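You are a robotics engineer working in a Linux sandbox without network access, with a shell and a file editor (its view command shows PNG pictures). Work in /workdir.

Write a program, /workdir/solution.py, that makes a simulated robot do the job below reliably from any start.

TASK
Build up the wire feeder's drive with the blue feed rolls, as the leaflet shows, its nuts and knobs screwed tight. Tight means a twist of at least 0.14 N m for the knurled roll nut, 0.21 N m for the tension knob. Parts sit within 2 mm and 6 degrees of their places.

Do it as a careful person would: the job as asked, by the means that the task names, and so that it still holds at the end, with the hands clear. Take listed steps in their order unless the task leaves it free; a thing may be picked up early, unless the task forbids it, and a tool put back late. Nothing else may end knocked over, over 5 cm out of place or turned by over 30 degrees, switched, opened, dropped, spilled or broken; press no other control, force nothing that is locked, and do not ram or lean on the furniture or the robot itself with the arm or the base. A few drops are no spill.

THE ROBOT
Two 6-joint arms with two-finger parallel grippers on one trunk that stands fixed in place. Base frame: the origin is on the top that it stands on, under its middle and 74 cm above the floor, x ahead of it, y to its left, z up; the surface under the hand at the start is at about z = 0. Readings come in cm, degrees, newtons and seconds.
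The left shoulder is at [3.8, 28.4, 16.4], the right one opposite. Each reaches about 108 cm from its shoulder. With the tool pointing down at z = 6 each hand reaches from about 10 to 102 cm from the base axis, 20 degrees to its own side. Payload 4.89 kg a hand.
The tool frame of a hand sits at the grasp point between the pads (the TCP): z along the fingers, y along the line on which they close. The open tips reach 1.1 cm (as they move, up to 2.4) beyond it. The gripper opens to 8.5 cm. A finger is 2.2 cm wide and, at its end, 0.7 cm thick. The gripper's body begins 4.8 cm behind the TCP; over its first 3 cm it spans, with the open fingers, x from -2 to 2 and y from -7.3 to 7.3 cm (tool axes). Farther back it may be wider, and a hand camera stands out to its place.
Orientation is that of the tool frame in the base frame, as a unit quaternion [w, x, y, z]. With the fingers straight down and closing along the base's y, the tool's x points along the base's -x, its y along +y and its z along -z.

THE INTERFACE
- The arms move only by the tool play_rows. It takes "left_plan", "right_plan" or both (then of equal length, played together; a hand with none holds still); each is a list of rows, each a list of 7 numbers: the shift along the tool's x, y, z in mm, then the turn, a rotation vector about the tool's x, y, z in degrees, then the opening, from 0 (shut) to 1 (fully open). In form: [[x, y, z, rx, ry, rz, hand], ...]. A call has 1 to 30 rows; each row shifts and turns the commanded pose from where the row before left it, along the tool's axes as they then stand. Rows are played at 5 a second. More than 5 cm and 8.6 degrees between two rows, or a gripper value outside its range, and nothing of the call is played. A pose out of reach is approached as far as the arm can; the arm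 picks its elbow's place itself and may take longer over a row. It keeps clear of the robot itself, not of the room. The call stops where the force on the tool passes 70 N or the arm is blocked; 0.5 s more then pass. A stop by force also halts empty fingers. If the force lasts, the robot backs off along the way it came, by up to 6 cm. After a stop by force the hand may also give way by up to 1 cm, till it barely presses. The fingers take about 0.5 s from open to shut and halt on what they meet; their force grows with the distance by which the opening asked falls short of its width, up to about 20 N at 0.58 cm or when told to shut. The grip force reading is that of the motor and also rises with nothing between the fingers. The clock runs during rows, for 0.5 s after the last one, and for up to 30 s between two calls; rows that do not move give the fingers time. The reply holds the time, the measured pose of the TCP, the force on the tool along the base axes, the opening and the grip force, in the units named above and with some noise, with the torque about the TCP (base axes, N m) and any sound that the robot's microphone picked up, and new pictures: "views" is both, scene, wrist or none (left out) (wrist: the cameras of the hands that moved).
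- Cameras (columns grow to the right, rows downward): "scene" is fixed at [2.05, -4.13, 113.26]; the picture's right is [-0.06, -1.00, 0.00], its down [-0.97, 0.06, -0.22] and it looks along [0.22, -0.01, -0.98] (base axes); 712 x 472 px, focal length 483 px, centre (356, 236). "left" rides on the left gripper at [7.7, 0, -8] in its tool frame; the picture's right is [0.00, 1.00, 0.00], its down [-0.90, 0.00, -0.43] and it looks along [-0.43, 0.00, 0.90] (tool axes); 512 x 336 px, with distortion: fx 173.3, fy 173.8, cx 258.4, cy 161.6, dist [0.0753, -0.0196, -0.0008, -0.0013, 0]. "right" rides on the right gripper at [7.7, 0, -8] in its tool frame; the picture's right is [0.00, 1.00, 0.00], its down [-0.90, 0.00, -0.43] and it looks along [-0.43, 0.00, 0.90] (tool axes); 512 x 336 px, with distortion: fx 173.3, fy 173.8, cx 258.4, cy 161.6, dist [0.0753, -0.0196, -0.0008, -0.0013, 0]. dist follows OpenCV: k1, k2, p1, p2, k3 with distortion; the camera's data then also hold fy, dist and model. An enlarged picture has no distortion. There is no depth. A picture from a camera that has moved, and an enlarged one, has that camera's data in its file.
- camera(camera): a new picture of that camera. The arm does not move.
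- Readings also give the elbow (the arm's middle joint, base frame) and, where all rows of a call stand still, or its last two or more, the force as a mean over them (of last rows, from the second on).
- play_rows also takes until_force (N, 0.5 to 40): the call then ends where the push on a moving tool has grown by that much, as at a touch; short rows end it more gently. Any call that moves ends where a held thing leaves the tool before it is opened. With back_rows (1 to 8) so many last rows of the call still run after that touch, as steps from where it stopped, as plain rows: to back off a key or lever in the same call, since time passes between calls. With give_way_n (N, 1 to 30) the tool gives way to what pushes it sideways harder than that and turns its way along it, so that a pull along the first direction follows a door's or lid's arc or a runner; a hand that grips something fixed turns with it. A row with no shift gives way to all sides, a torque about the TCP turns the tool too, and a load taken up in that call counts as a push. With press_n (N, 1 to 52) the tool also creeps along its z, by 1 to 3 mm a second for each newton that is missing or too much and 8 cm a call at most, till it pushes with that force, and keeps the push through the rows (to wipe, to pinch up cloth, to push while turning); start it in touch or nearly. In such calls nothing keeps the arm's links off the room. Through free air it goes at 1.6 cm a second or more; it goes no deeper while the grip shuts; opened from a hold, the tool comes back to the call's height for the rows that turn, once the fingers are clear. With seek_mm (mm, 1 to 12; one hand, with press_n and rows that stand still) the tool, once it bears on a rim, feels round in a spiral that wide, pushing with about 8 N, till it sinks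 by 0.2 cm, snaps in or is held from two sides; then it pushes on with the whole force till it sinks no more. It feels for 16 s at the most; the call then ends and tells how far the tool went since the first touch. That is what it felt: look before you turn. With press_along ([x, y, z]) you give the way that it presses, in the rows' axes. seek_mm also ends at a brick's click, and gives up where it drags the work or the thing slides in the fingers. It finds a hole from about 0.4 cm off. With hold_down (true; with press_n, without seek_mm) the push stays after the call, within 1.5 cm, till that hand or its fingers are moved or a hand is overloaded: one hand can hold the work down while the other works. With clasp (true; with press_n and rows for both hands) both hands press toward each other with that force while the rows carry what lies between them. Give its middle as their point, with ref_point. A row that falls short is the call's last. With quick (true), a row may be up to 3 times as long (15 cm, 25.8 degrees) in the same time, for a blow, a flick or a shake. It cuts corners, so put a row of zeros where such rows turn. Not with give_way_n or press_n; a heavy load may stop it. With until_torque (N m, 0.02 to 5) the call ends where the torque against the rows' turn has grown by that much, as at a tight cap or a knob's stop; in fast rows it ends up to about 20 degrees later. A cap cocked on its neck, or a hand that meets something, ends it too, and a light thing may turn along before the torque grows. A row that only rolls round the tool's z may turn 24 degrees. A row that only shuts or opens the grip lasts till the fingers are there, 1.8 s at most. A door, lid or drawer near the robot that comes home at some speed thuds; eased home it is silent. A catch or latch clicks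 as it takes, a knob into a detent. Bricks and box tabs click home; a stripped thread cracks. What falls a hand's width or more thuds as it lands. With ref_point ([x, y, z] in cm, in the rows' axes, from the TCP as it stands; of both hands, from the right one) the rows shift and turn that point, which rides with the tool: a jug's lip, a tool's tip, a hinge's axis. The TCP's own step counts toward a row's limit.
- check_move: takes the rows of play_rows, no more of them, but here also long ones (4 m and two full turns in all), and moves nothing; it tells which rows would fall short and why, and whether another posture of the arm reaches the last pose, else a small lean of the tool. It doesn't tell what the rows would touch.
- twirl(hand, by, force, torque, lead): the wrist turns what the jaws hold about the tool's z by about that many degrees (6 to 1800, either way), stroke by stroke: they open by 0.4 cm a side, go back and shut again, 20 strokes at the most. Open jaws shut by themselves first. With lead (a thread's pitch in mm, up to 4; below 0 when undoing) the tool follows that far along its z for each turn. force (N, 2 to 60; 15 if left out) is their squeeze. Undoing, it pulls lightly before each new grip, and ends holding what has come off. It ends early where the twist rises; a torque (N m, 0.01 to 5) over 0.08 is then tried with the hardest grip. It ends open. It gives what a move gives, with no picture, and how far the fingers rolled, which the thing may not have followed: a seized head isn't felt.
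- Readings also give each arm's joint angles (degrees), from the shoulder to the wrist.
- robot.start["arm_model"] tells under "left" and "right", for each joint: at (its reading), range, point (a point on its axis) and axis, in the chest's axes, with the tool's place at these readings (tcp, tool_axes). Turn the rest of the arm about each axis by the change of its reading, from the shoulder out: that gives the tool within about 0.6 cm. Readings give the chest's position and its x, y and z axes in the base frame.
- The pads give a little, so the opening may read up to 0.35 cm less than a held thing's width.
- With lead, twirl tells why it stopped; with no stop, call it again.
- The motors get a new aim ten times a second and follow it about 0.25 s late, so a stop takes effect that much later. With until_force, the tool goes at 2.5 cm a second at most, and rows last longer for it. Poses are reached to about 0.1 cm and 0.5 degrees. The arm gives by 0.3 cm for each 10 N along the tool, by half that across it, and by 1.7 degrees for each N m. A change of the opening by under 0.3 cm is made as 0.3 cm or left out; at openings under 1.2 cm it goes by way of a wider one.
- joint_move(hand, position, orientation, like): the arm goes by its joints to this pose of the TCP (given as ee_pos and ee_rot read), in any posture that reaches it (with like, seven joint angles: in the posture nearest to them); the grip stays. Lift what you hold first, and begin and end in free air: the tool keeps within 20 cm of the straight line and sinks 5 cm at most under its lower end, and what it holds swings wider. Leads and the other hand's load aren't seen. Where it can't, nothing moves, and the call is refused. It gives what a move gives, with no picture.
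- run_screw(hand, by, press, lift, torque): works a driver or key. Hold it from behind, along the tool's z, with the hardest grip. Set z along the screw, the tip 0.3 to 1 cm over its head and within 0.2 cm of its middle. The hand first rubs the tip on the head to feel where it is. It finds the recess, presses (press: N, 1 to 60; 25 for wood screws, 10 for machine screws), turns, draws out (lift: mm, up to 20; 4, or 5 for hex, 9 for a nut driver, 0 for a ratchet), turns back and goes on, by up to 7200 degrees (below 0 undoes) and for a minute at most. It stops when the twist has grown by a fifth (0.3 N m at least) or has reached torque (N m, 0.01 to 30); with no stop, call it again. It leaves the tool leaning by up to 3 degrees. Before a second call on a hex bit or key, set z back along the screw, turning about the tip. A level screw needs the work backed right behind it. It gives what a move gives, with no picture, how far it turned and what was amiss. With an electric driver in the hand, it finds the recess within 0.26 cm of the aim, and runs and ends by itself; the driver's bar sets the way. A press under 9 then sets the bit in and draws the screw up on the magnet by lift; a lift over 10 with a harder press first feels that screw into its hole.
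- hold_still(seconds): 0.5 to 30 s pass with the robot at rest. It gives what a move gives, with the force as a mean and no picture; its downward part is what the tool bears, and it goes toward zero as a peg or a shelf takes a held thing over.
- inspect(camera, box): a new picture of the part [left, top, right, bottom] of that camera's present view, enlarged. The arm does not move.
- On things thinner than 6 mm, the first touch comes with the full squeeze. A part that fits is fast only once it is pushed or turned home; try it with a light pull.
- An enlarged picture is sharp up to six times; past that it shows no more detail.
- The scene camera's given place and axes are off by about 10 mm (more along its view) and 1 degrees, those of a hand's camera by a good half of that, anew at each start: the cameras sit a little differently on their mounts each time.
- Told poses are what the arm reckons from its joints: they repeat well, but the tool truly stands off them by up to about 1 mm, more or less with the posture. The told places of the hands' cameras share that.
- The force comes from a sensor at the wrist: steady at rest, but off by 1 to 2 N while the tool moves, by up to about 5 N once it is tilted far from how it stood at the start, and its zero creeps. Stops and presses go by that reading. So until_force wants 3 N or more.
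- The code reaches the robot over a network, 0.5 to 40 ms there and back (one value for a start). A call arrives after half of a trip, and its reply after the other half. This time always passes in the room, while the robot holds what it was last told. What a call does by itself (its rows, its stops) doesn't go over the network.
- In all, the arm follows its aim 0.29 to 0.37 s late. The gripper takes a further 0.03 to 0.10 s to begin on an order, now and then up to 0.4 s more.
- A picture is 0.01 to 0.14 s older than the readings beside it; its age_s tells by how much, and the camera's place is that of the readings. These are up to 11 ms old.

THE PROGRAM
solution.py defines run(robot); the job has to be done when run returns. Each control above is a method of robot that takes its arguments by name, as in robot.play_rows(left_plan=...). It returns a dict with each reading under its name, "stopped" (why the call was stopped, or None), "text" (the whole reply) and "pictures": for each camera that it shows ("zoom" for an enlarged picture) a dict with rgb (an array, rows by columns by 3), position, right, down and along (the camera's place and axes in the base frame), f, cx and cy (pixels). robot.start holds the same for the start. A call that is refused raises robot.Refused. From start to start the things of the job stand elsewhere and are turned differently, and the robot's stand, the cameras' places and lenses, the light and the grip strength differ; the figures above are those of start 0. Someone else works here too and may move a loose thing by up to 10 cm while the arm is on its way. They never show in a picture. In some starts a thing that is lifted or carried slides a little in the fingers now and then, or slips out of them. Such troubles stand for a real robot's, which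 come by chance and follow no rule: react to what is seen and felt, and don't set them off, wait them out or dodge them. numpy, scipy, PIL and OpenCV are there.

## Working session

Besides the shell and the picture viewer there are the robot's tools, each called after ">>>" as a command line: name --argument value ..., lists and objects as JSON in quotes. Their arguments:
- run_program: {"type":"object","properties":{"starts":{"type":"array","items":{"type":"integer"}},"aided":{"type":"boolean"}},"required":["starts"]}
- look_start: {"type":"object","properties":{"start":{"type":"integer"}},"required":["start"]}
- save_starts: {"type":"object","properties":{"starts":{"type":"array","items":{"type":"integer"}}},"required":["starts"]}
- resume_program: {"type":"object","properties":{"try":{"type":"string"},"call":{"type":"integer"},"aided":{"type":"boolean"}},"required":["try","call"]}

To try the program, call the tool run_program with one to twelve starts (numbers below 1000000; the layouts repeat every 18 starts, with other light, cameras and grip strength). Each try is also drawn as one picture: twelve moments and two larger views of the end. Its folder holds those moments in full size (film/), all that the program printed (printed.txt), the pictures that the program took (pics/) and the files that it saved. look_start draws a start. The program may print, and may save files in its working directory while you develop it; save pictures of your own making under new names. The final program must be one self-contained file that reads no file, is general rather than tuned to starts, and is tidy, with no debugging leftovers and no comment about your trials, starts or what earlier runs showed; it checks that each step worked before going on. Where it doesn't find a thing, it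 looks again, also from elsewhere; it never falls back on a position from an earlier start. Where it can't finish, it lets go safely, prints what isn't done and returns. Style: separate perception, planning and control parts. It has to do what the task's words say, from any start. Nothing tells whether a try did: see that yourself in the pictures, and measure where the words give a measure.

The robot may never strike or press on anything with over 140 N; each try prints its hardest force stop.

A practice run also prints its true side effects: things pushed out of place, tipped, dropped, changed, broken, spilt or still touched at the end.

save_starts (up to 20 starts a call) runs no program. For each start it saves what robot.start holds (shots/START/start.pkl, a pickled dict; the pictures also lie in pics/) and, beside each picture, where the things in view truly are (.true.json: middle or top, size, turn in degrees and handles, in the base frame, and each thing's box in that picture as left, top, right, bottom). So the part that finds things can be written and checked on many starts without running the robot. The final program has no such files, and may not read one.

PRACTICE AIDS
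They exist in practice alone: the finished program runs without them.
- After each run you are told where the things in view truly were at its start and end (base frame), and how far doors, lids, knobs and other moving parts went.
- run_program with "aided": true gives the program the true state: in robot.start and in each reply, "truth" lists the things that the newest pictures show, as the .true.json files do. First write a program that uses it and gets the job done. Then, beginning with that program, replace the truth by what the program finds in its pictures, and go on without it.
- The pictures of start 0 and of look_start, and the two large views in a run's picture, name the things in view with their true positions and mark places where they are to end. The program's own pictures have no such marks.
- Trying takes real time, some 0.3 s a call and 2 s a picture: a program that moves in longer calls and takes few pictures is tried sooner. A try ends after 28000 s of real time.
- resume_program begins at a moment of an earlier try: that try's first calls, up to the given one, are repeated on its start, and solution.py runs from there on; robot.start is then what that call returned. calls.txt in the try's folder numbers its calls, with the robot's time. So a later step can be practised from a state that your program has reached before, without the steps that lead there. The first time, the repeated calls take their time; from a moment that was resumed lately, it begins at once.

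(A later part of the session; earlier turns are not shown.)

```bash
cd /workdir && cat src/a_geometry.py src/b_models.py
```

```text
"""Builds up the wire feeder's drive with the blue feed rolls, in the order of its leaflet.

Lengths are in cm, angles in degrees, forces in N, torques in N m. A pose is a 4 x 4 matrix.
The sections are: geometry, models, perception, planning, control, and the job itself.
"""
import contextlib
import functools
import itertools
import math
from dataclasses import dataclass, field

import cv2
import numpy as np
from scipy.optimize import least_squares
from scipy.spatial.transform import Rotation

# ======================================================================================
# Geometry
# ======================================================================================

UP = np.array([0.0, 0.0, 1.0])


def unit(vector):
    return vector / np.linalg.norm(vector, axis=-1, keepdims=True)


def wrap(angle, period=360.0):
    return (angle + period / 2) % period - period / 2


def shift(x=0.0, y=0.0, z=0.0):
    pose = np.eye(4)
    pose[:3, 3] = x, y, z
    return pose


def turn(x=0.0, y=0.0, z=0.0):
    """The pose that turns by a rotation vector."""
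    pose = np.eye(4)
    pose[:3, :3] = cv2.Rodrigues(np.radians([float(x), float(y), float(z)]))[0]
    return pose


def twist(steps):
    """The pose for three shifts and a rotation vector."""
    return shift(*steps[:3]) @ turn(*steps[3:])


def untwist(pose):
    return np.r_[pose[:3, 3], Rotation.from_matrix(pose[:3, :3]).as_rotvec(degrees=True)]


def inverse(pose):
    back = np.eye(4)
    back[:3, :3] = pose[:3, :3].T
    back[:3, 3] = -pose[:3, 3] @ pose[:3, :3]
    return back


def apply(pose, points):
    return np.asarray(points) @ pose[:3, :3].T + pose[:3, 3]


def placed(pose, position):
    """The same orientation at another position."""
    return shift(*(position - pose[:3, 3])) @ pose


def raised(pose, height):
    return shift(z=height) @ pose


def yaw_of(pose):
    return math.degrees(math.atan2(-pose[0, 1], pose[1, 1]))


def tilt_of(pose):
    """The angle between a pose's z axis and straight up."""
    return math.degrees(math.acos(np.clip(pose[2, 2], -1, 1)))


def hanging(x, y, z, yaw=0.0):
    """The pose of a tool that points straight down."""
    return shift(x, y, z) @ turn(z=yaw) @ turn(y=180)


def span(a, b):
    """The distance between two points as seen from above."""
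    return math.hypot(a[0] - b[0], a[1] - b[1])


def grid(*axes):
    return np.stack(np.meshgrid(*axes, indexing="ij"), -1).reshape(-1, len(axes))


def around(reach, step):
    count = round(reach / step)
    return np.arange(-count, count + 1) * step


def circle(radius, x=0.0, y=0.0, corners=32):
    angles = np.arange(corners) * 2 * np.pi / corners
    return np.c_[x + radius * np.cos(angles), y + radius * np.sin(angles)]


def rectangle(x0, x1, y0, y1):
    return np.array([[x0, y0], [x1, y0], [x1, y1], [x0, y1]], float)


def level(outline, z):
    return np.c_[outline, np.full(len(outline), float(z))]


def loop(corners):
    """The segments of a closed line."""
    return np.stack([corners, np.roll(corners, -1, 0)], 1)


def sample(segments, pitch):
    """Points along segments, and the direction at each."""
    points, directions = [], []
    for start, end in segments:
        count = max(1, round(np.linalg.norm(end - start) / pitch))
        points.append(start + np.outer((np.arange(count) + 0.5) / count, end - start))
        directions.append(np.tile(unit(end - start), (count, 1)))
    return np.vstack(points), np.vstack(directions)


class Prism:
    """A convex outline, drawn counter-clockwise, raised from one height to another."""

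    def __init__(self, outline, low, high, drawn=True):
        self.outline, self.low, self.high, self.drawn = np.array(outline, float), low, high, drawn
        self.corners = np.vstack([level(self.outline, low), level(self.outline, high)])
        self.middle = self.corners.mean(0)
        self.size = np.linalg.norm(self.corners - self.middle, axis=1).max()
        self.round = len(self.outline) > 8
        sides = self.outline[:: max(1, len(self.outline) // 16)]
        outward = unit(np.roll(sides, -1, 0) - sides) @ [[0, -1], [1, 0]]
        self.normals = np.vstack([level(outward, 0), UP, -UP])
        self.offsets = np.r_[np.sum(outward * sides, 1), high, -low]

    def distance(self, points):
        """A lower bound for the distance from the surface; negative inside."""
        gaps = points @ self.normals.T - self.offsets
        side, end = gaps[:, :-2].max(1), gaps[:, -2:].max(1)
        return np.where((side > 0) & (end > 0), np.hypot(side, end), np.maximum(side, end))

    def hides(self, points, eye):
        """Whether the line from each point to the eye passes through the prism."""
        room = self.offsets - 0.025 - points @ self.normals.T
        rate = (eye - points) @ self.normals.T + 1e-9
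        crossing = room / rate
        enters = np.where(rate < 0, crossing, 0).max(1)
        return enters < np.where(rate > 0, crossing, 1).min(1)

    def sides(self, eye):
        """The two lines along which a round prism turns away from the eye."""
        across = np.cross(UP, eye - self.middle)[:2] + 1e-9
        radius = np.linalg.norm(self.outline[0] - self.middle[:2])
        feet = self.middle[:2] + np.outer([-radius, radius], unit(across))
        return np.stack([level(feet, self.low), level(feet, self.high)], 1)


def disc(radius, low, high, x=0.0, y=0.0, drawn=True):
    return Prism(circle(radius, x, y, 32 if radius > 0.6 else 16), low, high, drawn)


def box(x0, x1, y0, y1, low, high, drawn=True):
    return Prism(rectangle(x0, x1, y0, y1), low, high, drawn)


class Solid:
    """A body made of prisms. Marks are further lines that show on it; bulk is what it fills
    beyond its prisms, as between teeth."""

    def __init__(self, prisms, marks=(), bulk=(), pitch=0.2):
        self.prisms, self.body, self.pitch = prisms, prisms + list(bulk), pitch
        corners = np.vstack([prism.corners for prism in self.body])
        self.middle = (corners.min(0) + corners.max(0)) / 2
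        self.size = np.linalg.norm(corners - self.middle, axis=1).max()
        self.corners = corners
        lines = [sample(mark, pitch) for mark in marks]
        lines += [line for prism in prisms if prism.drawn for line in self._creases(prism)]
        self.points = np.vstack([np.zeros((0, 3))] + [line[0] for line in lines])
        self.directions = np.vstack([np.zeros((0, 3))] + [line[1] for line in lines])

    def _creases(self, prism):
        """The edges of a prism, without the stretches where it merges with another."""
        top, bottom = level(prism.outline, prism.high), level(prism.outline, prism.low)
        edges = [(loop(top), -0.05), (loop(bottom), 0.05)]
        if not prism.round:
            edges.append((np.stack([bottom, top], 1), 0.0))
        for segments, inward in edges:
            points, directions = sample(segments, self.pitch)
            free = np.ones(len(points), bool)
            for other in self.prisms:
                if other is not prism:
                    free &= other.distance(points + inward * UP) > -0.01
            yield points[free], directions[free]

    def edges(self, eye):
        """The edge points, with their directions, that show from an eye in the body's frame."""
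        lines = [(self.points, self.directions)]
        lines += [sample(p.sides(eye), self.pitch) for p in self.prisms if p.round and p.drawn]
        points, directions = (np.vstack(half) for half in zip(*lines))
        shown = ~self.hides(points, eye)
        return points[shown], directions[shown]

    def hides(self, points, eye):
        hidden = np.zeros(len(points), bool)
        for prism in self.prisms:
            hidden |= prism.hides(points, eye)
        return hidden

    def skin(self, pitch):
        """Points spread over the surface."""
        points = [self.corners]
        for prism in self.body:
            rim = np.vstack([prism.outline[:: 1 + prism.round],
                             sample(loop(prism.outline), pitch)[0][:: 1 + 99 * prism.round]])
            count = 2 + int((prism.high - prism.low) / pitch)
            points += [level(rim, z) for z in np.linspace(prism.low, prism.high, count)]
            for share in np.arange(0, 1, pitch / np.ptp(prism.outline, axis=0).min() * 2):
                inner = prism.middle[:2] + share * (rim - prism.middle[:2])
                points += [level(inner, prism.low), level(inner, prism.high)]
        points = np.vstack(points)
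        return points[np.unique(np.round(points / pitch * 2), axis=0, return_index=True)[1]]


@dataclass(eq=False)
class Thing:
    """A solid at a pose in the base frame."""
    solid: Solid
    pose: np.ndarray
    kind: object = None

    @property
    def middle(self):
        return apply(self.pose, self.solid.middle)

    def hides(self, points, eye):
        back = inverse(self.pose)
        return self.solid.hides(apply(back, points), apply(back, eye))

    def clearance(self, points, radii=0.0, most=2.0):
        """The least gap between this thing and balls at the points, told up to a limit."""
        points, radii = apply(inverse(self.pose), points), np.broadcast_to(radii, len(points))
        near = np.linalg.norm(points - self.solid.middle, axis=1) - radii < self.solid.size + most
        if near.any():
            points, radii = points[near], radii[near]
            for prism in self.solid.body:
                near = np.linalg.norm(points - prism.middle, axis=1) - radii < prism.size + most
                if near.any():
                    most = min(most, (prism.distance(points[near]) - radii[near]).min())
        return most


# ======================================================================================
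# Models: the parts, the feeder's base, the leaflet and the gripper
# ======================================================================================

def ring(radius, z, x=0.0, y=0.0):
    return loop(level(circle(radius, x, y, 32 if radius > 0.6 else 16 if radius > 0.25 else 10), z))


def teeth(count, root, tip, low, high):
    flanks = np.array([[[root + 0.06, -0.11, low + 0.15], [tip, -0.02, low + 0.15]],
                       [[root + 0.06, 0.11, low + 0.15], [tip, 0.02, low + 0.15]],
                       [[root + 0.06, -0.08, high - 0.08], [tip, -0.01, high - 0.08]],
                       [[root + 0.06, 0.08, high - 0.08], [tip, 0.01, high - 0.08]]])
    return np.vstack([apply(turn(z=360 / count * i), flanks) for i in range(count)])


def lobes(z):
    angles = np.radians(np.arange(0, 360, 7.5))
    radii = 1.435 + 0.165 * np.cos(6 * angles)
    return loop(level(np.c_[radii * np.cos(angles), radii * np.sin(angles)], z))


def hexagon(radius, z, x=0.0, yaw=0.0):
    return loop(apply(shift(x) @ turn(z=yaw), level(circle(radius, corners=6), z)))


@dataclass
class Site:
    """Where a part can be gripped: the point between the pads, the way they close (in the part's
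    frame), the part's width there, and how far the fingertips reach past that point."""
    point: tuple
    closing: list
    width: float
    depth: float


def radial(step):
    return [turn(z=angle)[:3, 1] for angle in range(0, 360, step)]


def both_ways(*axis):
    return [np.array(axis, float), -np.array(axis, float)]


@dataclass
class Thread:
    """A part that is screwed on: its pitch, its way down, how high over its seat the fingertips
    are kept, and the torques that it needs and gets."""
    pitch: float
    travel: float
    tips: float
    needed: float
    aimed: float


@dataclass(eq=False)
class Kind:
    """A sort of part. Its frame sits in the middle of its foot, z up as it is fitted."""
    name: str
    colour: str
    solid: Solid
    period: float                       # turn after which it looks the same; 0 if round
    sites: list = field(default_factory=list)        # the first `fitting` ones serve to fit it
    rests: list = field(default_factory=list)        # the ways it can lie other than upright
    leeway: float = 0.0                 # tilt from which it falls back onto its foot
    fitting: int = 1
    reversible: bool = False
    thread: Thread = None
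    weight: float = 1.0                 # evens out the scores of parts whose edges show faintly

    def __post_init__(self):
        self.skin = self.solid.skin(0.4)
        self.height = self.solid.corners[:, 2].max()
        self.round = self.period <= 60

    def resting(self, orientation, x, y, floor=0.0):
        """The pose with the middle over (x, y) and the lowest point on a floor."""
        lowest = apply(orientation, self.solid.corners - self.solid.middle)[:, 2].min()
        return shift(x, y, floor - lowest) @ orientation @ shift(*-self.solid.middle)


ROLL = Solid([disc(1.95, 0.08, 1.32)],
             [ring(radius, z) for radius in (1.258, 1.846) for z in (0, 1.4)],
             [disc(1.85, 0, 1.4)])

PINION = Kind(
    "drive pinion", "pale",
    Solid([disc(1.55, 0, 0.8), disc(1.0, 0.8, 2.37)],
          [hexagon(0.6, 2.4, yaw=30), hexagon(0.68, 0, yaw=30), teeth(18, 1.55, 2.0, 0, 0.8)],
          [disc(2.0, 0, 0.8)]),
    60, [Site((0, 0, 1.7), radial(15), 2.0, 0.7), Site((0, 0, 0.4), radial(20), 4.0, 0.6)],
    [turn(y=122), turn(y=180)], 35, weight=1.3)

GEAR = Kind(
    "carrier gear", "pale",
    Solid([disc(2.13, 0, 0.8), disc(1.48, 0.8, 1.2), disc(1.14, 1.2, 2.62)],
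          [ring(0.52, 2.62), ring(0.6, 0), teeth(24, 2.13, 2.6, 0, 0.8)], [disc(2.6, 0, 0.8)]),
    15, [Site((0, 0, 2.0), radial(15), 2.28, 0.62), Site((0, 0, 0.4), radial(15), 5.2, 0.6)],
    [turn(y=129), turn(y=180)], 35, weight=1.5)

GUIDE = Kind(
    "brass wire guide", "yellow",
    Solid([box(-1, 1, -0.6, 0.6, 0, 4)],
          [ring(0.26, z, x) for x in (-0.5, 0.5) for z in (0, 4)]
          + [apply(shift(x, 0, 1.9) @ turn(y=90), ring(0.12, 0)) for x in (-1, 1)], pitch=0.12),
    180, [Site((0, 0, 2.9), both_ways(0, 1, 0), 1.2, 1.1), Site((0, 0, 2), both_ways(0, 1, 0), 1.2, 0.7),
          Site((0, 0, 2), both_ways(1, 0, 0), 2.0, 0.5)],
    [turn(x=90), turn(y=90), turn(x=180)], weight=0.9)

BLUE_ROLL = Kind("blue feed roll", "blue", ROLL, 0, [Site((0, 0, 0.7), radial(15), 3.9, 0.48)],
                 [turn(y=90)], 35, reversible=True)

RED_ROLL = Kind("red feed roll", "red", ROLL, 0, reversible=True)

NUT = Kind(
    "knurled roll nut", "dark",
    Solid([disc(1.29, 0.03, 1.55), disc(1.09, 1.55, 1.7)], [ring(0.37, 0)], pitch=0.15),
    0, [Site((0, 0, 0.85), radial(15), 2.6, 0.58)], [turn(y=90), turn(y=180)], 20,
    thread=Thread(0.11, 0.66, 0.8, 0.14, 0.2))

ARM = Kind(
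    "pressure arm", "yellow",
    Solid([box(-3.1, 3.1, -1, 1, 0, 3), box(-0.68, 0.68, -3.45, -0.9, 0, 1.15),
           Prism([[-0.8, -3.45], [0.8, -3.45], [1.216, -0.9], [-1.216, -0.9]], 2.68, 3),
           disc(1.57, 1.25, 2.6, 0, -2.85)],
          [ring(0.45, z, x) for x in (-2.2, 2.2) for z in (0, 3)] + [ring(0.4, 3.02, 0, -2.85)],
          pitch=0.25),
    360, [Site((x, 0, 1.8), both_ways(0, 1, 0), 2.0, 1.0) for x in (-2.65, 2.65)]
    + [Site((0, 0, 1.5), both_ways(1, 0, 0), 6.2, 0.8), Site((0, 0, 1.5), both_ways(0, 0, 1), 3.0, 0.8)],
    [turn(x=-90), turn(y=90), turn(y=-90), turn(x=180)], 5, fitting=2, weight=0.8)

KNOB = Kind(
    "tension knob", "red",
    Solid([disc(0.88, 0, 1.22), disc(1.27, 1.22, 2.45, drawn=False)],
          [lobes(1.26), lobes(2.41), ring(0.4, 2.47), ring(0.42, 0)], [disc(1.43, 1.22, 2.47)]),
    60, [Site((0, 0, 1.85), radial(60), 2.87, 0.95), Site((0, 0, 1.85), radial(30), 3.2, 0.6),
         Site((0, 0, 0.6), radial(30), 1.76, 0.4)],
    [turn(y=110), turn(y=180)], 8, thread=Thread(0.125, 0.74, 1.15, 0.21, 0.29))

KINDS = [PINION, GEAR, GUIDE, BLUE_ROLL, RED_ROLL, NUT, ARM, KNOB]

# The base's frame lies on the bench, midway between the gear posts; the arms' pins are towards +x.
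DECK = 5.0
DECK_OUTLINE = rectangle(-5.35, 8.3, -9.5, 9.5)
SHAFT, POSTS, DOWELS = (-2.466, 0.0), [(0.0, 3.4), (0.0, -3.4)], [(2.0, 0.5), (2.0, -0.5)]
PIVOTS, STUDS = [(6.5, 1.2), (6.5, -1.2)], [(6.5, 5.6), (6.5, -5.6)]
PIN_TIPS = np.array([(*SHAFT, 7.6, 0.28)] + [(*at, 8.45, 0.2) for at in POSTS]
                    + [(*at, 6.11, 0.1) for at in DOWELS] + [(*at, 8.52, 0.2) for at in PIVOTS]
                    + [(*at, 8.82, 0.25) for at in STUDS])
BASE = Solid([box(-5.7, 8.7, -11.2, 11.2, 0, 0.8), box(-4.6, 7.6, -8.6, 8.6, 0, 4.5),
              Prism(DECK_OUTLINE, 4.4, DECK), disc(0.55, DECK, 7.6, *SHAFT)]
             + [disc(0.5, DECK, 7.7, *at) for at in POSTS] + [disc(0.3, 7.7, 8.45, *at) for at in POSTS]
             + [disc(0.24, DECK, 6.11, *at) for at in DOWELS]
             + [disc(0.4, DECK, 8.52, *at) for at in PIVOTS]
             + [disc(0.4, DECK, 8.82, *at) for at in STUDS]
             + [box(1.2, 2.8, y - 0.8, y + 0.8, DECK, 7.7) for y in (-8.5, 8.5)]
             + [box(1.6, 2.4, y - 1.8, y + 1.8, 6.5, 7.3) for y in (-8, 8)])
SHAFT_END = Solid([], [hexagon(0.3, 7.6), hexagon(0.55, 7.15)],
                  [disc(0.55, DECK, 7.6)], pitch=0.06)

# The leaflet is a tent; its frame lies under the ridge, which runs along y.
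TENT_DEPTH, TENT_WIDTH, TENT_HEIGHT = 9.65, 21.0, 26.5
TENT = Solid([Prism([[-TENT_DEPTH, 0], [TENT_DEPTH, 0], [0, TENT_HEIGHT]], -TENT_WIDTH, TENT_WIDTH)],
             pitch=5)
TENT_UPRIGHT = turn(x=90)

MAST = Solid([disc(4.7, 0, 100), box(0, 7.8, -2.8, 2.8, 8.5, 13.5)], pitch=5)
FULL_GAP = 8.52


@functools.lru_cache(maxsize=None)
def shoulder(side):
    """An arm's column and shoulder, with x along the arm's heading."""
    return Solid([disc(7.6, 0, 3), disc(6.4, 0, 23), box(-6.4, 6.4, *sorted((0, -21 * side)), 10, 23)],
                 pitch=5)


def fingertip(gap):
    """How far the fingertips reach past the TCP at an opening."""
    return 1.1 + 5.715 * (math.sqrt(1 - (gap / 11.43 - 0.0854) ** 2) - 0.7536)


@functools.lru_cache(maxsize=None)
def fingers(gap):
    """Pads, links and knuckles in the tool's frame."""
    tip, half = fingertip(gap), gap / 2
    layers = [(1.1, 0.0, 0.7, 3.75, 0.0), (0.7, 0.6, 1.3, 4.0, 0.65), (1.4, 0.1, 2.0, 5.0, 3.75),
              (1.9, 0.1, 3.1, 9.0, 5.0)]
    return Solid([box(-x, x, *sorted((side * (half + inner), side * (half + outer))),
                      tip - far, tip - near, drawn=False)
                  for x, inner, outer, far, near in layers for side in (-1, 1)])


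@functools.lru_cache(maxsize=None)
def gripper_balls(gap):
    """Points and radii that cover the gripper and its camera, in the tool's frame."""
    prisms = fingers(gap).prisms
    skin = np.vstack([Solid(prisms[:4]).skin(0.5), Solid(prisms[4:]).skin(1.5)])
    balls = [(0, y, -7, 2.3) for y in (-2.5, 0, 2.5)] + [(0, 0, z, 4.2) for z in (-11, -14, -17, -20)]
    balls += [(7.9, 0, -8.8, 2.5), (5.2, 0, -10.5, 1.8), (-4.8, 0, -10.5, 2.3)]
    balls = np.vstack([level(skin, 0), balls])
    return balls[:, :3], balls[:, 3]
```

```bash
cd /workdir && cat src/c_perception.py src/d_finding.py
```

```text
# ======================================================================================
# Perception
# ======================================================================================

CAMERA_PLACE = np.array([7.7, 0.0, -8.0])
CAMERA_AXES = np.array([[0, 1, 0], [-0.9025, 0, -0.4305], [-0.4305, 0, 0.9025]])
FRAME, FOCAL, CENTRE = np.array([512, 336]), 173.5, np.array([258.4, 161.6])


def grown(mask, pixels):
    return cv2.dilate(np.uint8(mask), np.ones((2 * round(pixels) + 1,) * 2, np.uint8)) > 0


class Camera:
    """What is learnt about a hand camera: how it sits on its mount, and the bench's tint in it."""

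    def __init__(self):
        self.mount = np.eye(4)
        self.tint = None


class View:
    """An enlarged, hence undistorted, picture of a hand camera."""

    def __init__(self, picture, camera, blockers=()):
        self.rgb, self.camera, self.blockers = picture["rgb"], camera, list(blockers)
        self.focal, self.centre = picture["f"], np.array([picture["cx"], picture["cy"]]) - 0.5
        left, _, right = np.linalg.svd(np.c_[picture["right"], picture["down"], picture["along"]])
        self.told = shift(*picture["position"])
        self.told[:3, :3] = left @ right
        self.size = np.array(self.rgb.shape[1::-1])

    @property
    def pose(self):
        return self.told @ self.camera.mount

    @property
    def eye(self):
        return self.pose[:3, 3]

    def project(self, points):
        local = apply(inverse(self.pose), points)
        return self.centre + self.focal * local[..., :2] / np.maximum(local[..., 2:], 0.1)

    def on_level(self, pixels, z):
        """Where the rays through pixels meet a height."""
        rays = level((np.reshape(pixels, (-1, 2)) - self.centre) / self.focal, 1) @ self.pose[:3, :3].T
        return self.eye + rays * (z - self.eye[2]) / np.minimum(rays[:, 2:], -1e-3)

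    def scale(self, point):
        """Pixels per cm at a point."""
        return self.focal / max(apply(inverse(self.pose), point)[2], 0.1)

    def shows(self, pixels, margin=2):
        return np.all((pixels >= margin) & (pixels < self.size - margin), -1)

    def index(self, point):
        """The row and the column at which a point shows."""
        return tuple(np.clip(self.project(point), 0, self.size - 1).astype(int)[::-1])

    def read(self, image, pixels):
        """An image's values between its pixels; zero outside it."""
        flat = np.float32(pixels).reshape(-1, pixels.shape[-2], 2)
        values = [cv2.remap(image, flat[i:i + 30000], None, cv2.INTER_LINEAR)
                  for i in range(0, len(flat), 30000)]
        return np.concatenate(values).reshape(pixels.shape[:-1] + image.shape[2:])

    def smooth(self):
        return cv2.GaussianBlur(np.float32(self.rgb), (0, 0), 1.0) + 1

    def light(self):
        return self.smooth.mean(2)

    def chroma(self):
        image = cv2.GaussianBlur(self.smooth, (0, 0), 1.2)
        return np.log(image[..., [0, 2]] / image[..., [1]])

    def slopes(self):
        """The edges' energy, and their direction as a vector of twice the angle."""
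        image = np.sqrt(self.smooth + 8)
        dx, dy = (cv2.Sobel(image, cv2.CV_32F, *order) for order in ((1, 0), (0, 1)))
        energy = np.sum(dx * dx + dy * dy, 2)
        doubled = np.dstack([np.sum(dx * dx - dy * dy, 2), np.sum(2 * dx * dy, 2)])
        return energy, doubled

    def ridges(self):
        """Edge directions at a strength that peaks on an edge and hardly depends on its contrast."""
        energy, doubled = self.slopes
        floor = 5 * np.percentile(energy, 35) + 0.5
        return doubled / (0.6 * cv2.GaussianBlur(energy, (0, 0), 2.5) + 0.6 * energy + floor)[..., None]

    def wide_ridges(self, blur):
        cache = self.__dict__.setdefault("blurred", {})
        blur = round(blur * 2) / 2
        if blur not in cache:
            gain = math.sqrt(1 + (blur / 1.5) ** 2)
            cache[blur] = cv2.GaussianBlur(self.ridges, (0, 0), blur) * gain if blur else self.ridges
        return cache[blur]

    def colours(self):
        """Masks of the colours that tell things apart, judged against the bench nearby."""
        tinge = self.chroma - self.camera.tint
        weight = np.float32((np.linalg.norm(tinge, axis=2) < 0.06) & (self.light > 35))[::4, ::4, None]
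        spread = 0.9 * self.scale(self.on_level(self.size / 2, 0)[0])
        layers = np.dstack([tinge, self.light, np.ones_like(self.light)])[::4, ::4] * weight
        total = cv2.GaussianBlur(np.float32(layers), (0, 0), spread)
        total += 1e-3 * np.array([0, 0, np.median(self.light), 1], np.float32)
        usual = cv2.resize(total[..., :3] / total[..., 3:], tuple(map(int, self.size)))
        red, blue = np.moveaxis(tinge - usual[..., :2], 2, 0)
        ratio = self.light / usual[..., 2]
        masks = {"blue": (blue > 0.25) & (blue - red > 0.3), "red": (red > 0.5) & (blue > -0.3),
                 "yellow": (blue < -0.4) & (red > 0.1)}
        plain = ~(masks["blue"] | masks["red"] | masks["yellow"])
        masks["dark"] = plain & (ratio < 0.56)
        masks["pale"] = plain & (ratio > 0.8) & ((np.hypot(red, blue) > 0.075) | (ratio > 1.25))
        masks["bench"] = (np.hypot(red, blue) < 0.055) & (ratio > 0.56) & (ratio < 1.25)
        masks["plain"] = plain & ~masks["bench"]
        return masks

    def cover(self, things, grow=0):
        """The mask of what things hide."""
        mask = np.zeros(self.rgb.shape[:2], np.uint8)
        for thing in things:
            for prism in thing.solid.body:
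                pixels = np.clip(self.project(apply(thing.pose, prism.corners)), -2e4, 2e4)
                cv2.fillConvexPoly(mask, cv2.convexHull(np.int32(np.round(pixels))), 1)
        return grown(mask, grow)

    def edges(self, solid, pose, blockers=()):
        """A solid's visible edge points in its own frame, and their normals in the picture."""
        points, directions = solid.edges(apply(inverse(pose), self.eye))
        world = apply(pose, points)
        pixels = self.project(world)
        along = self.project(apply(pose, points + 0.01 * directions)) - pixels
        length = np.linalg.norm(along, axis=1) / (0.01 * self.scale(pose[:3, 3]))
        shown = self.shows(pixels) & (length > 0.3)
        for thing in (*self.blockers, *blockers):
            shown &= ~thing.hides(world, self.eye)
        return points[shown], unit(along[shown]) @ [[0, 1], [-1, 0]]


def bench_tint(views):
    """The commonest colour, which is the bench's."""
    chroma = np.vstack([v.chroma[::4, ::4][(v.light[::4, ::4] > 50) & (v.rgb[::4, ::4].max(2) < 245)]
                        for v in views])
    tint = np.median(chroma, 0)
    for reach in (0.1, 0.06, 0.04, 0.04):
        tint = np.median(chroma[np.linalg.norm(chroma - tint, axis=1) < reach], 0)
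    return tint


def doubled(normals):
    return np.c_[normals[:, 0] ** 2 - normals[:, 1] ** 2, 2 * normals[:, 0] * normals[:, 1]]


def agreement(views, solid, pose, shifts=np.zeros((1, 3)), slack=0.0, blockers=(), most=10000):
    """How well a solid's edges match the pictures, for a pose moved by each of the shifts."""
    total, count = np.zeros(len(shifts)), 0
    for view in views:
        points, normals = view.edges(solid, pose, blockers)
        if len(points):
            keep = np.unique(np.linspace(0, len(points) - 1, min(most, len(points))).astype(int))
            pixels = view.project(apply(pose, points[keep]) + shifts[:, None])
            found = view.read(view.wide_ridges(slack * view.scale(pose[:3, 3])), pixels)
            total += np.einsum("spk,pk->s", found, doubled(normals[keep])) * len(points) / len(keep)
            count += len(points)
    return total / (count + 10)


def nearest_edges(view, pixels, normals, reach):
    """How far along each normal the best edge lies, and how good it is."""
    steps = around(reach + 1, 0.5)
    line = pixels[:, None] + steps[:, None] * normals[:, None]
    strength = np.einsum("psk,pk->ps", view.read(view.slopes[1], line), doubled(normals))
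    strength = np.sqrt(np.maximum(strength, 0))
    peaks = (strength[:, 1:-1] >= strength[:, :-2]) & (strength[:, 1:-1] > strength[:, 2:])
    merit = peaks * np.sqrt(strength[:, 1:-1]) * np.exp(-0.5 * (steps[1:-1] / reach) ** 2)
    best, rows = merit.argmax(1) + 1, np.arange(len(pixels))
    before, peak, after = (strength[rows, best + k] for k in (-1, 0, 1))
    offset = steps[best] + 0.25 * (after - before) / (2 * peak - before - after + 1e-6)
    quality = np.sum(view.read(view.ridges, line[rows, best][None])[0] * doubled(normals), 1)
    return np.clip(offset, -reach, reach), np.clip(quality, 0, 1) * (merit.max(1) > 0)


def refine(views, solid, pose, moves, reach=0.15, blockers=()):
    """Moves a solid's edges onto those in the pictures. Each row of `moves` is a way in which it
    may move: a shift and a turn about its middle, in base axes, of about the size expected."""
    moves = np.array(moves, float)

    def moved(start, amounts):
        middle = apply(start, solid.middle)
        return shift(*middle) @ twist(amounts @ moves) @ shift(*-middle) @ start

    for share in (1.0, 0.7, 0.45, 0.3, 0.3):
        slopes, offsets, weights = [], [], []
        nudged = [moved(pose, 0.01 * step) for step in np.eye(len(moves))]
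        for view in views:
            points, normals = view.edges(solid, pose, blockers)
            if len(points) > 5:
                pixels = view.project(apply(pose, points))
                pixel_reach = max(2.0, share * reach * view.scale(pose[:3, 3]))
                offset, quality = nearest_edges(view, pixels, normals, pixel_reach)
                slopes.append(np.stack([np.sum((view.project(apply(other, points)) - pixels) * normals, 1)
                                        for other in nudged], 1) / 0.01 / pixel_reach)
                offsets.append(offset / pixel_reach)
                weights.append(quality)
        if not slopes:
            break
        slope, offset, weight = np.vstack(slopes), np.concatenate(offsets), np.concatenate(weights)
        amounts = np.zeros(len(moves))
        for _ in range(4):
            robust = slope.T * weight / (1 + ((offset - slope @ amounts) / 0.35) ** 2)
            amounts = np.linalg.solve(robust @ slope + 0.3 * np.eye(len(moves)), robust @ offset)
        pose = moved(pose, amounts)
    return pose


FREE = np.diag([0.3, 0.3, 0.3, 8, 8, 8])
FLAT = FREE[[0, 1, 5]]
UPRIGHT = FREE[[0, 1, 2, 5]]


# ---- finding the base and the leaflet ----

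PLAN_STEP = 0.5
PLAN_X, PLAN_Y = np.arange(-6, 82, PLAN_STEP), np.arange(-58, 58, PLAN_STEP)


def plan_of(views, z, colour):
    """The share of the pictures that show a colour at each spot of a level; 0.5 where none shows."""
    cells = level(grid(PLAN_X, PLAN_Y), z).reshape(len(PLAN_X), -1, 3)
    total, count = 0.005, 0.01
    for view in views:
        pixels, free = view.project(cells), ~view.cover(view.blockers, 3)
        total = total + view.read(np.float32(view.colours[colour] & free), pixels)
        count = count + view.read(np.float32(free), pixels)
    return total / count


def find_patch(plan, outline, yaws, rim):
    """Where an outline is highest in a plan against a rim around it: the contrast and the pose."""
    offsets = around(np.abs(outline).max() * 1.2 + rim, PLAN_STEP)
    cells, best = level(grid(offsets, offsets), 0), (-1.0, None)
    for yaw in yaws:
        outside = Prism(outline, -99, 99).distance(apply(turn(z=-yaw), cells))
        inner, outer = (outside < 0) & (outside > -2 * rim), (outside > 0) & (outside < rim)
        kernel = (inner / inner.sum() - outer / outer.sum()).reshape(len(offsets), -1)
        contrast = cv2.filter2D(plan, -1, np.float32(kernel)) * (abs(PLAN_X - 42) < 27)[:, None]
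        i, j = np.unravel_index(contrast.argmax(), contrast.shape)
        if contrast[i, j] > best[0]:
            best = contrast[i, j], shift(PLAN_X[i], PLAN_Y[j]) @ turn(z=yaw)
    return best


def find_base(views):
    """The base's rough pose, by its dark deck. Which way round it stands is left open."""
    contrast, pose = find_patch(plan_of(views, DECK, "dark"), DECK_OUTLINE, range(-90, 90, 2), 2.0)
    return Thing(BASE, pose) if contrast > 0.25 else None


def find_leaflet(views):
    """The leaflet, by the patch of bench that it hides."""
    outline = rectangle(-TENT_DEPTH, TENT_DEPTH, -TENT_WIDTH, TENT_WIDTH)
    plan = plan_of(views, 0, "pale") + 1 - plan_of(views, 0, "bench")
    contrast, pose = find_patch(plan, outline, range(-60, 61, 2), 3.0)
    pose = refine(views, TENT, pose @ TENT_UPRIGHT, FLAT * [3, 3, 1, 1, 1, 0.3], 2.0)
    return Thing(TENT, pose) if contrast > 0.4 else None


def find_open_spots(views):
    """Places with bare bench all around them."""
    bare = cv2.erode(np.uint8(plan_of(views, 0, "bench") > 0.45), np.ones((15, 15), np.uint8),
                     borderValue=0)
    return grid(PLAN_X[::6], PLAN_Y[::6])[bare[::6, ::6].ravel() > 0]


# ---- the base's exact pose, and the camera's mount, from the bright tips of the pins ----

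def tip_scores(view, pose, reach, step):
    """Level shifts, and how well a bright disc shows at each pin's tip when moved by each."""
    shifts = level(grid(around(reach, step), around(reach, step)), 0)
    rim, scores = level(circle(1, corners=16), 0), []
    for *tip, radius in PIN_TIPS:
        inner, outer = (view.project(apply(pose, tip + share * radius * rim) + shifts[:, None])
                        for share in (0.7, 1.4))
        contrast = view.read(view.light, inner) - view.read(view.light, outer)
        scores.append(np.sqrt(contrast.clip(0)).mean(1) * view.shows(outer).all(1))
    return shifts, np.array(scores)


def match_pins(view, poses):
    """The one of the poses, shifted, that best puts the pins' tips where a picture has them."""
    matches = []
    for pose in poses:
        shifts, scores = tip_scores(view, pose, 3.6, 0.12)
        total = scores.sum(0)
        matches.append((total.max(), shift(*shifts[total.argmax()]) @ pose))
    return max(matches, key=lambda match: match[0])[1]


def half_turns(rough):
    """The poses that the base may have, given that of its deck's outline."""
    middle = shift(*DECK_OUTLINE.mean(0))
    return [rough @ middle @ turn(z=half + yaw) @ inverse(middle) for half in (0, 180) for yaw in around(6, 2)]


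def calibrate(views, pose):
    """Sets the mount of the views' camera and gives the base's pose; None if they don't fit."""
    camera = views[0].camera
    guesses, values = [match_pins(view, [pose]) for view in views], np.zeros(9)

    def settle(values):
        camera.mount = twist(values[:6])
        return pose @ shift(*values[6:8]) @ turn(z=values[8])

    def misfit(values):
        tips = apply(settle(values), PIN_TIPS[:, :3])
        errors = [view.project(tips[pin]) - pixel for view, pin, pixel in sightings]
        return np.r_[np.ravel(errors), 0.5 * values[:6]]

    for reach in (0.3, 0.15):
        sightings = []
        for view, guess in zip(views, guesses):
            shifts, scores = tip_scores(view, guess, reach, reach / 15)
            pixels = view.project(apply(guess, PIN_TIPS[:, :3]) + shifts[scores.argmax(1)])
            sightings += [(view, pin, pixels[pin]) for pin in np.flatnonzero(scores.max(1) > 3)]
        solution = least_squares(misfit, values, loss="cauchy", f_scale=4 * reach)
        values, guesses = solution.x, [settle(solution.x)] * len(views)
    fitting = np.sum(np.linalg.norm(solution.fun[:-6].reshape(-1, 2), axis=1) < 1.2)
    return guesses[0] if fitting >= 5 * len(views) else None


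def shaft_yaw(views, base):
    """The direction, in the base's frame, of a corner of the hex shaft."""
    centre = shift(*SHAFT)
    poses = [base @ centre @ turn(z=yaw) for yaw in range(-30, 30, 3)]
    shifts = level(grid(around(0.09, 0.03), around(0.09, 0.03)), 0)
    _, pose = best_fit(views, SHAFT_END, poses, shifts, FLAT * [0.3, 0.3, 1, 1, 1, 1], slack=0.02)
    return yaw_of(inverse(base) @ pose)


# ---- loose parts ----

SURE, LIKELY = 0.62, 0.47                # weighted scores at which a part counts as recognised


@dataclass
class Blob:
    """A patch of one colour that may be a part."""
    colour: str
    point: np.ndarray


def patches(mask, size):
    """The connected patches of a mask, with gaps and specks under a size in pixels removed."""
    kernel = cv2.getStructuringElement(cv2.MORPH_ELLIPSE, (2 * round(size / 2) + 1,) * 2)
    mask = cv2.morphologyEx(cv2.medianBlur(np.uint8(mask), 3), cv2.MORPH_CLOSE, kernel)
    count, labels, stats, middles = cv2.connectedComponentsWithStats(mask)
    return [(labels == i, stats[i, cv2.CC_STAT_AREA], middles[i]) for i in range(1, count)
            if stats[i, cv2.CC_STAT_AREA] > 2 * size * size]


def find_blobs(view, fixed):
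    """What stands on the bench in a picture; the strong colours come first."""
    scale, blobs = view.scale(view.on_level(view.size / 2, 0)[0]), []
    free = ~view.cover([*fixed, *view.blockers], round(0.25 * scale))
    sharp = np.linalg.norm(view.ridges, axis=2) > 0.6
    for colour in ("yellow", "red", "blue", "plain"):
        for patch, area, pixel in patches(view.colours[colour] & free, 0.35 * scale):
            point = view.on_level(pixel, 1.4)[0]
            size = view.scale(point)
            if 1.3 < area / size ** 2 < 55 and view.shows(pixel, 1.6 * size):
                beside = grown(patch, 0.9 * size) & ~patch & free
                outline = np.sum(sharp & grown(patch, 1) & free) / math.sqrt(area)
                if view.colours["bench"][beside].sum() > 0.35 * beside.sum() and outline > 2.5:
                    dark = np.mean(view.colours["dark"][patch]) > 0.55
                    blobs.append(Blob(colour if colour != "plain" else "dark" if dark else "pale", point))
    return blobs


def best_fit(views, solid, poses, shifts, moves, blockers=(), slack=0.08, tries=3):
    """Searches among poses and shifts, and refines the best few: the best score and its pose."""
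    ranked = []
    for pose in poses:
        scores = agreement(views, solid, pose, shifts, slack, most=90)
        ranked.append((scores.max(), shift(*shifts[scores.argmax()]) @ pose))
    ranked.sort(key=lambda entry: -entry[0])
    fits = [refine(views, solid, pose, moves, 3 * slack, blockers) for _, pose in ranked[:tries]]
    return max(((agreement(views, solid, pose, blockers=blockers)[0], pose) for pose in fits),
               key=lambda fit: fit[0])


def spins(kind):
    """Turns about a part's own axis that cover all the ways it can look."""
    return [turn(z=yaw) for yaw in np.arange(0, max(kind.period, 1), min(6, 2 + kind.period / 15))]


def recognise(view, blob, blockers):
    """The upright part that a close picture shows at a blob: the score and the part."""
    fits = []
    for kind in KINDS:
        if kind.colour == blob.colour or {kind.colour, blob.colour} == {"pale", "dark"}:
            reach = max(1.4, 0.65 * kind.solid.size)
            shifts = level(grid(around(reach, 0.175), around(reach, 0.175)), 0)
            poses = [kind.resting(spin, *blob.point[:2]) for spin in spins(kind)]
            score, pose = best_fit([view], kind.solid, poses, shifts, FLAT, blockers)
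            part = Thing(kind.solid, pose, kind)
            fits.append((score * kind.weight * view.cover([part], 6)[view.index(blob.point)], part))
    return max(fits, key=lambda fit: fit[0])


def find_change(view, before):
    """The middle of the largest patch that differs from an earlier picture from the same place."""
    marks = view.on_level(rectangle(0, view.size[0], 0, view.size[1]), DECK + 1.5)
    warp = cv2.getPerspectiveTransform(*(np.float32(v.project(marks)) for v in (before, view)))
    old = cv2.warpPerspective(before.smooth, warp, tuple(map(int, view.size)))
    change = np.log((view.smooth + 15) / (old + 15))
    change = np.abs(change - np.median(change, (0, 1))).max(2) * (old.min(2) >= 1)
    scale = view.scale(marks.mean(0))
    mask = cv2.medianBlur(np.uint8(change > 0.3), 5) & ~view.cover(view.blockers, 4)
    found = patches(mask, 0.5 * scale)
    _, area, pixel = max(found, key=lambda patch: patch[1], default=(None, 0, None))
    return pixel if area > 1.0 * scale ** 2 else None


def triangulate(views, pixels):
    """The point nearest to the rays through one pixel of each picture."""
    rays = [unit(view.on_level(pixel, 0)[0] - view.eye) for view, pixel in zip(views, pixels)]
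    across = [np.eye(3) - np.outer(ray, ray) for ray in rays]
    return np.linalg.solve(sum(across), sum(a @ view.eye for a, view in zip(across, views)))


def attitudes(kind, step):
    """Orientations that cover all the ways a part can be turned, about a step apart."""
    half = kind.reversible or kind is GUIDE
    return [turn(z=yaw) @ turn(y=tilt) @ turn(z=spin)
            for tilt in np.arange(0, 91 if half else 181, step)
            for yaw in np.linspace(0, 360, 1 + round(360 / step * math.sin(math.radians(tilt))), endpoint=False)
            for spin in np.arange(0, max(kind.period, 1), 60 if kind.round else step)]


def resolve(views, kind, point, floor, blockers):
    """The pose of a part that may lie any way near a point: the score and the pose."""
    shifts = level(grid(around(1.6, 0.2), around(1.6, 0.2)), 0)
    poses = [kind.resting(spin, *point[:2], floor) for spin in spins(kind)]
    fits = [best_fit(views, kind.solid, poses, shifts, FLAT, blockers)]
    for rest in kind.rests:
        poses = [kind.resting(turn(z=yaw) @ rest, *point[:2], floor) for yaw in range(0, 360, 10)]
        fits.append(best_fit(views, kind.solid, poses, shifts, FLAT, blockers))
    fits = [polish(views, kind, pose, blockers) for _, pose in fits]
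    score, pose = max(fits, key=lambda fit: fit[0])
    if score * kind.weight < SURE:
        poses = [shift(*point) @ attitude @ shift(*-kind.solid.middle) for attitude in attitudes(kind, 18)]
        shifts = grid(*[around(1.2, 0.3)] * 3)
        _, free = best_fit(views, kind.solid, poses, shifts, FREE, blockers, slack=0.15, tries=12)
        score, pose = max((score * 1.05, pose), polish(views, kind, free, blockers), key=lambda fit: fit[0])
    return score * kind.weight, pose


def polish(views, kind, pose, blockers):
    """Settles a part's turn about its own axis, and lets it move freely to fit."""
    poses = [pose @ spin for spin in spins(kind)] if kind.round else [pose]
    score, pose = best_fit(views, kind.solid, poses, np.zeros((1, 3)), FREE, blockers, slack=0.05)
    if kind.reversible and tilt_of(pose) > 90:
        pose = pose @ shift(z=kind.height) @ turn(x=180)
    return score, pose
```

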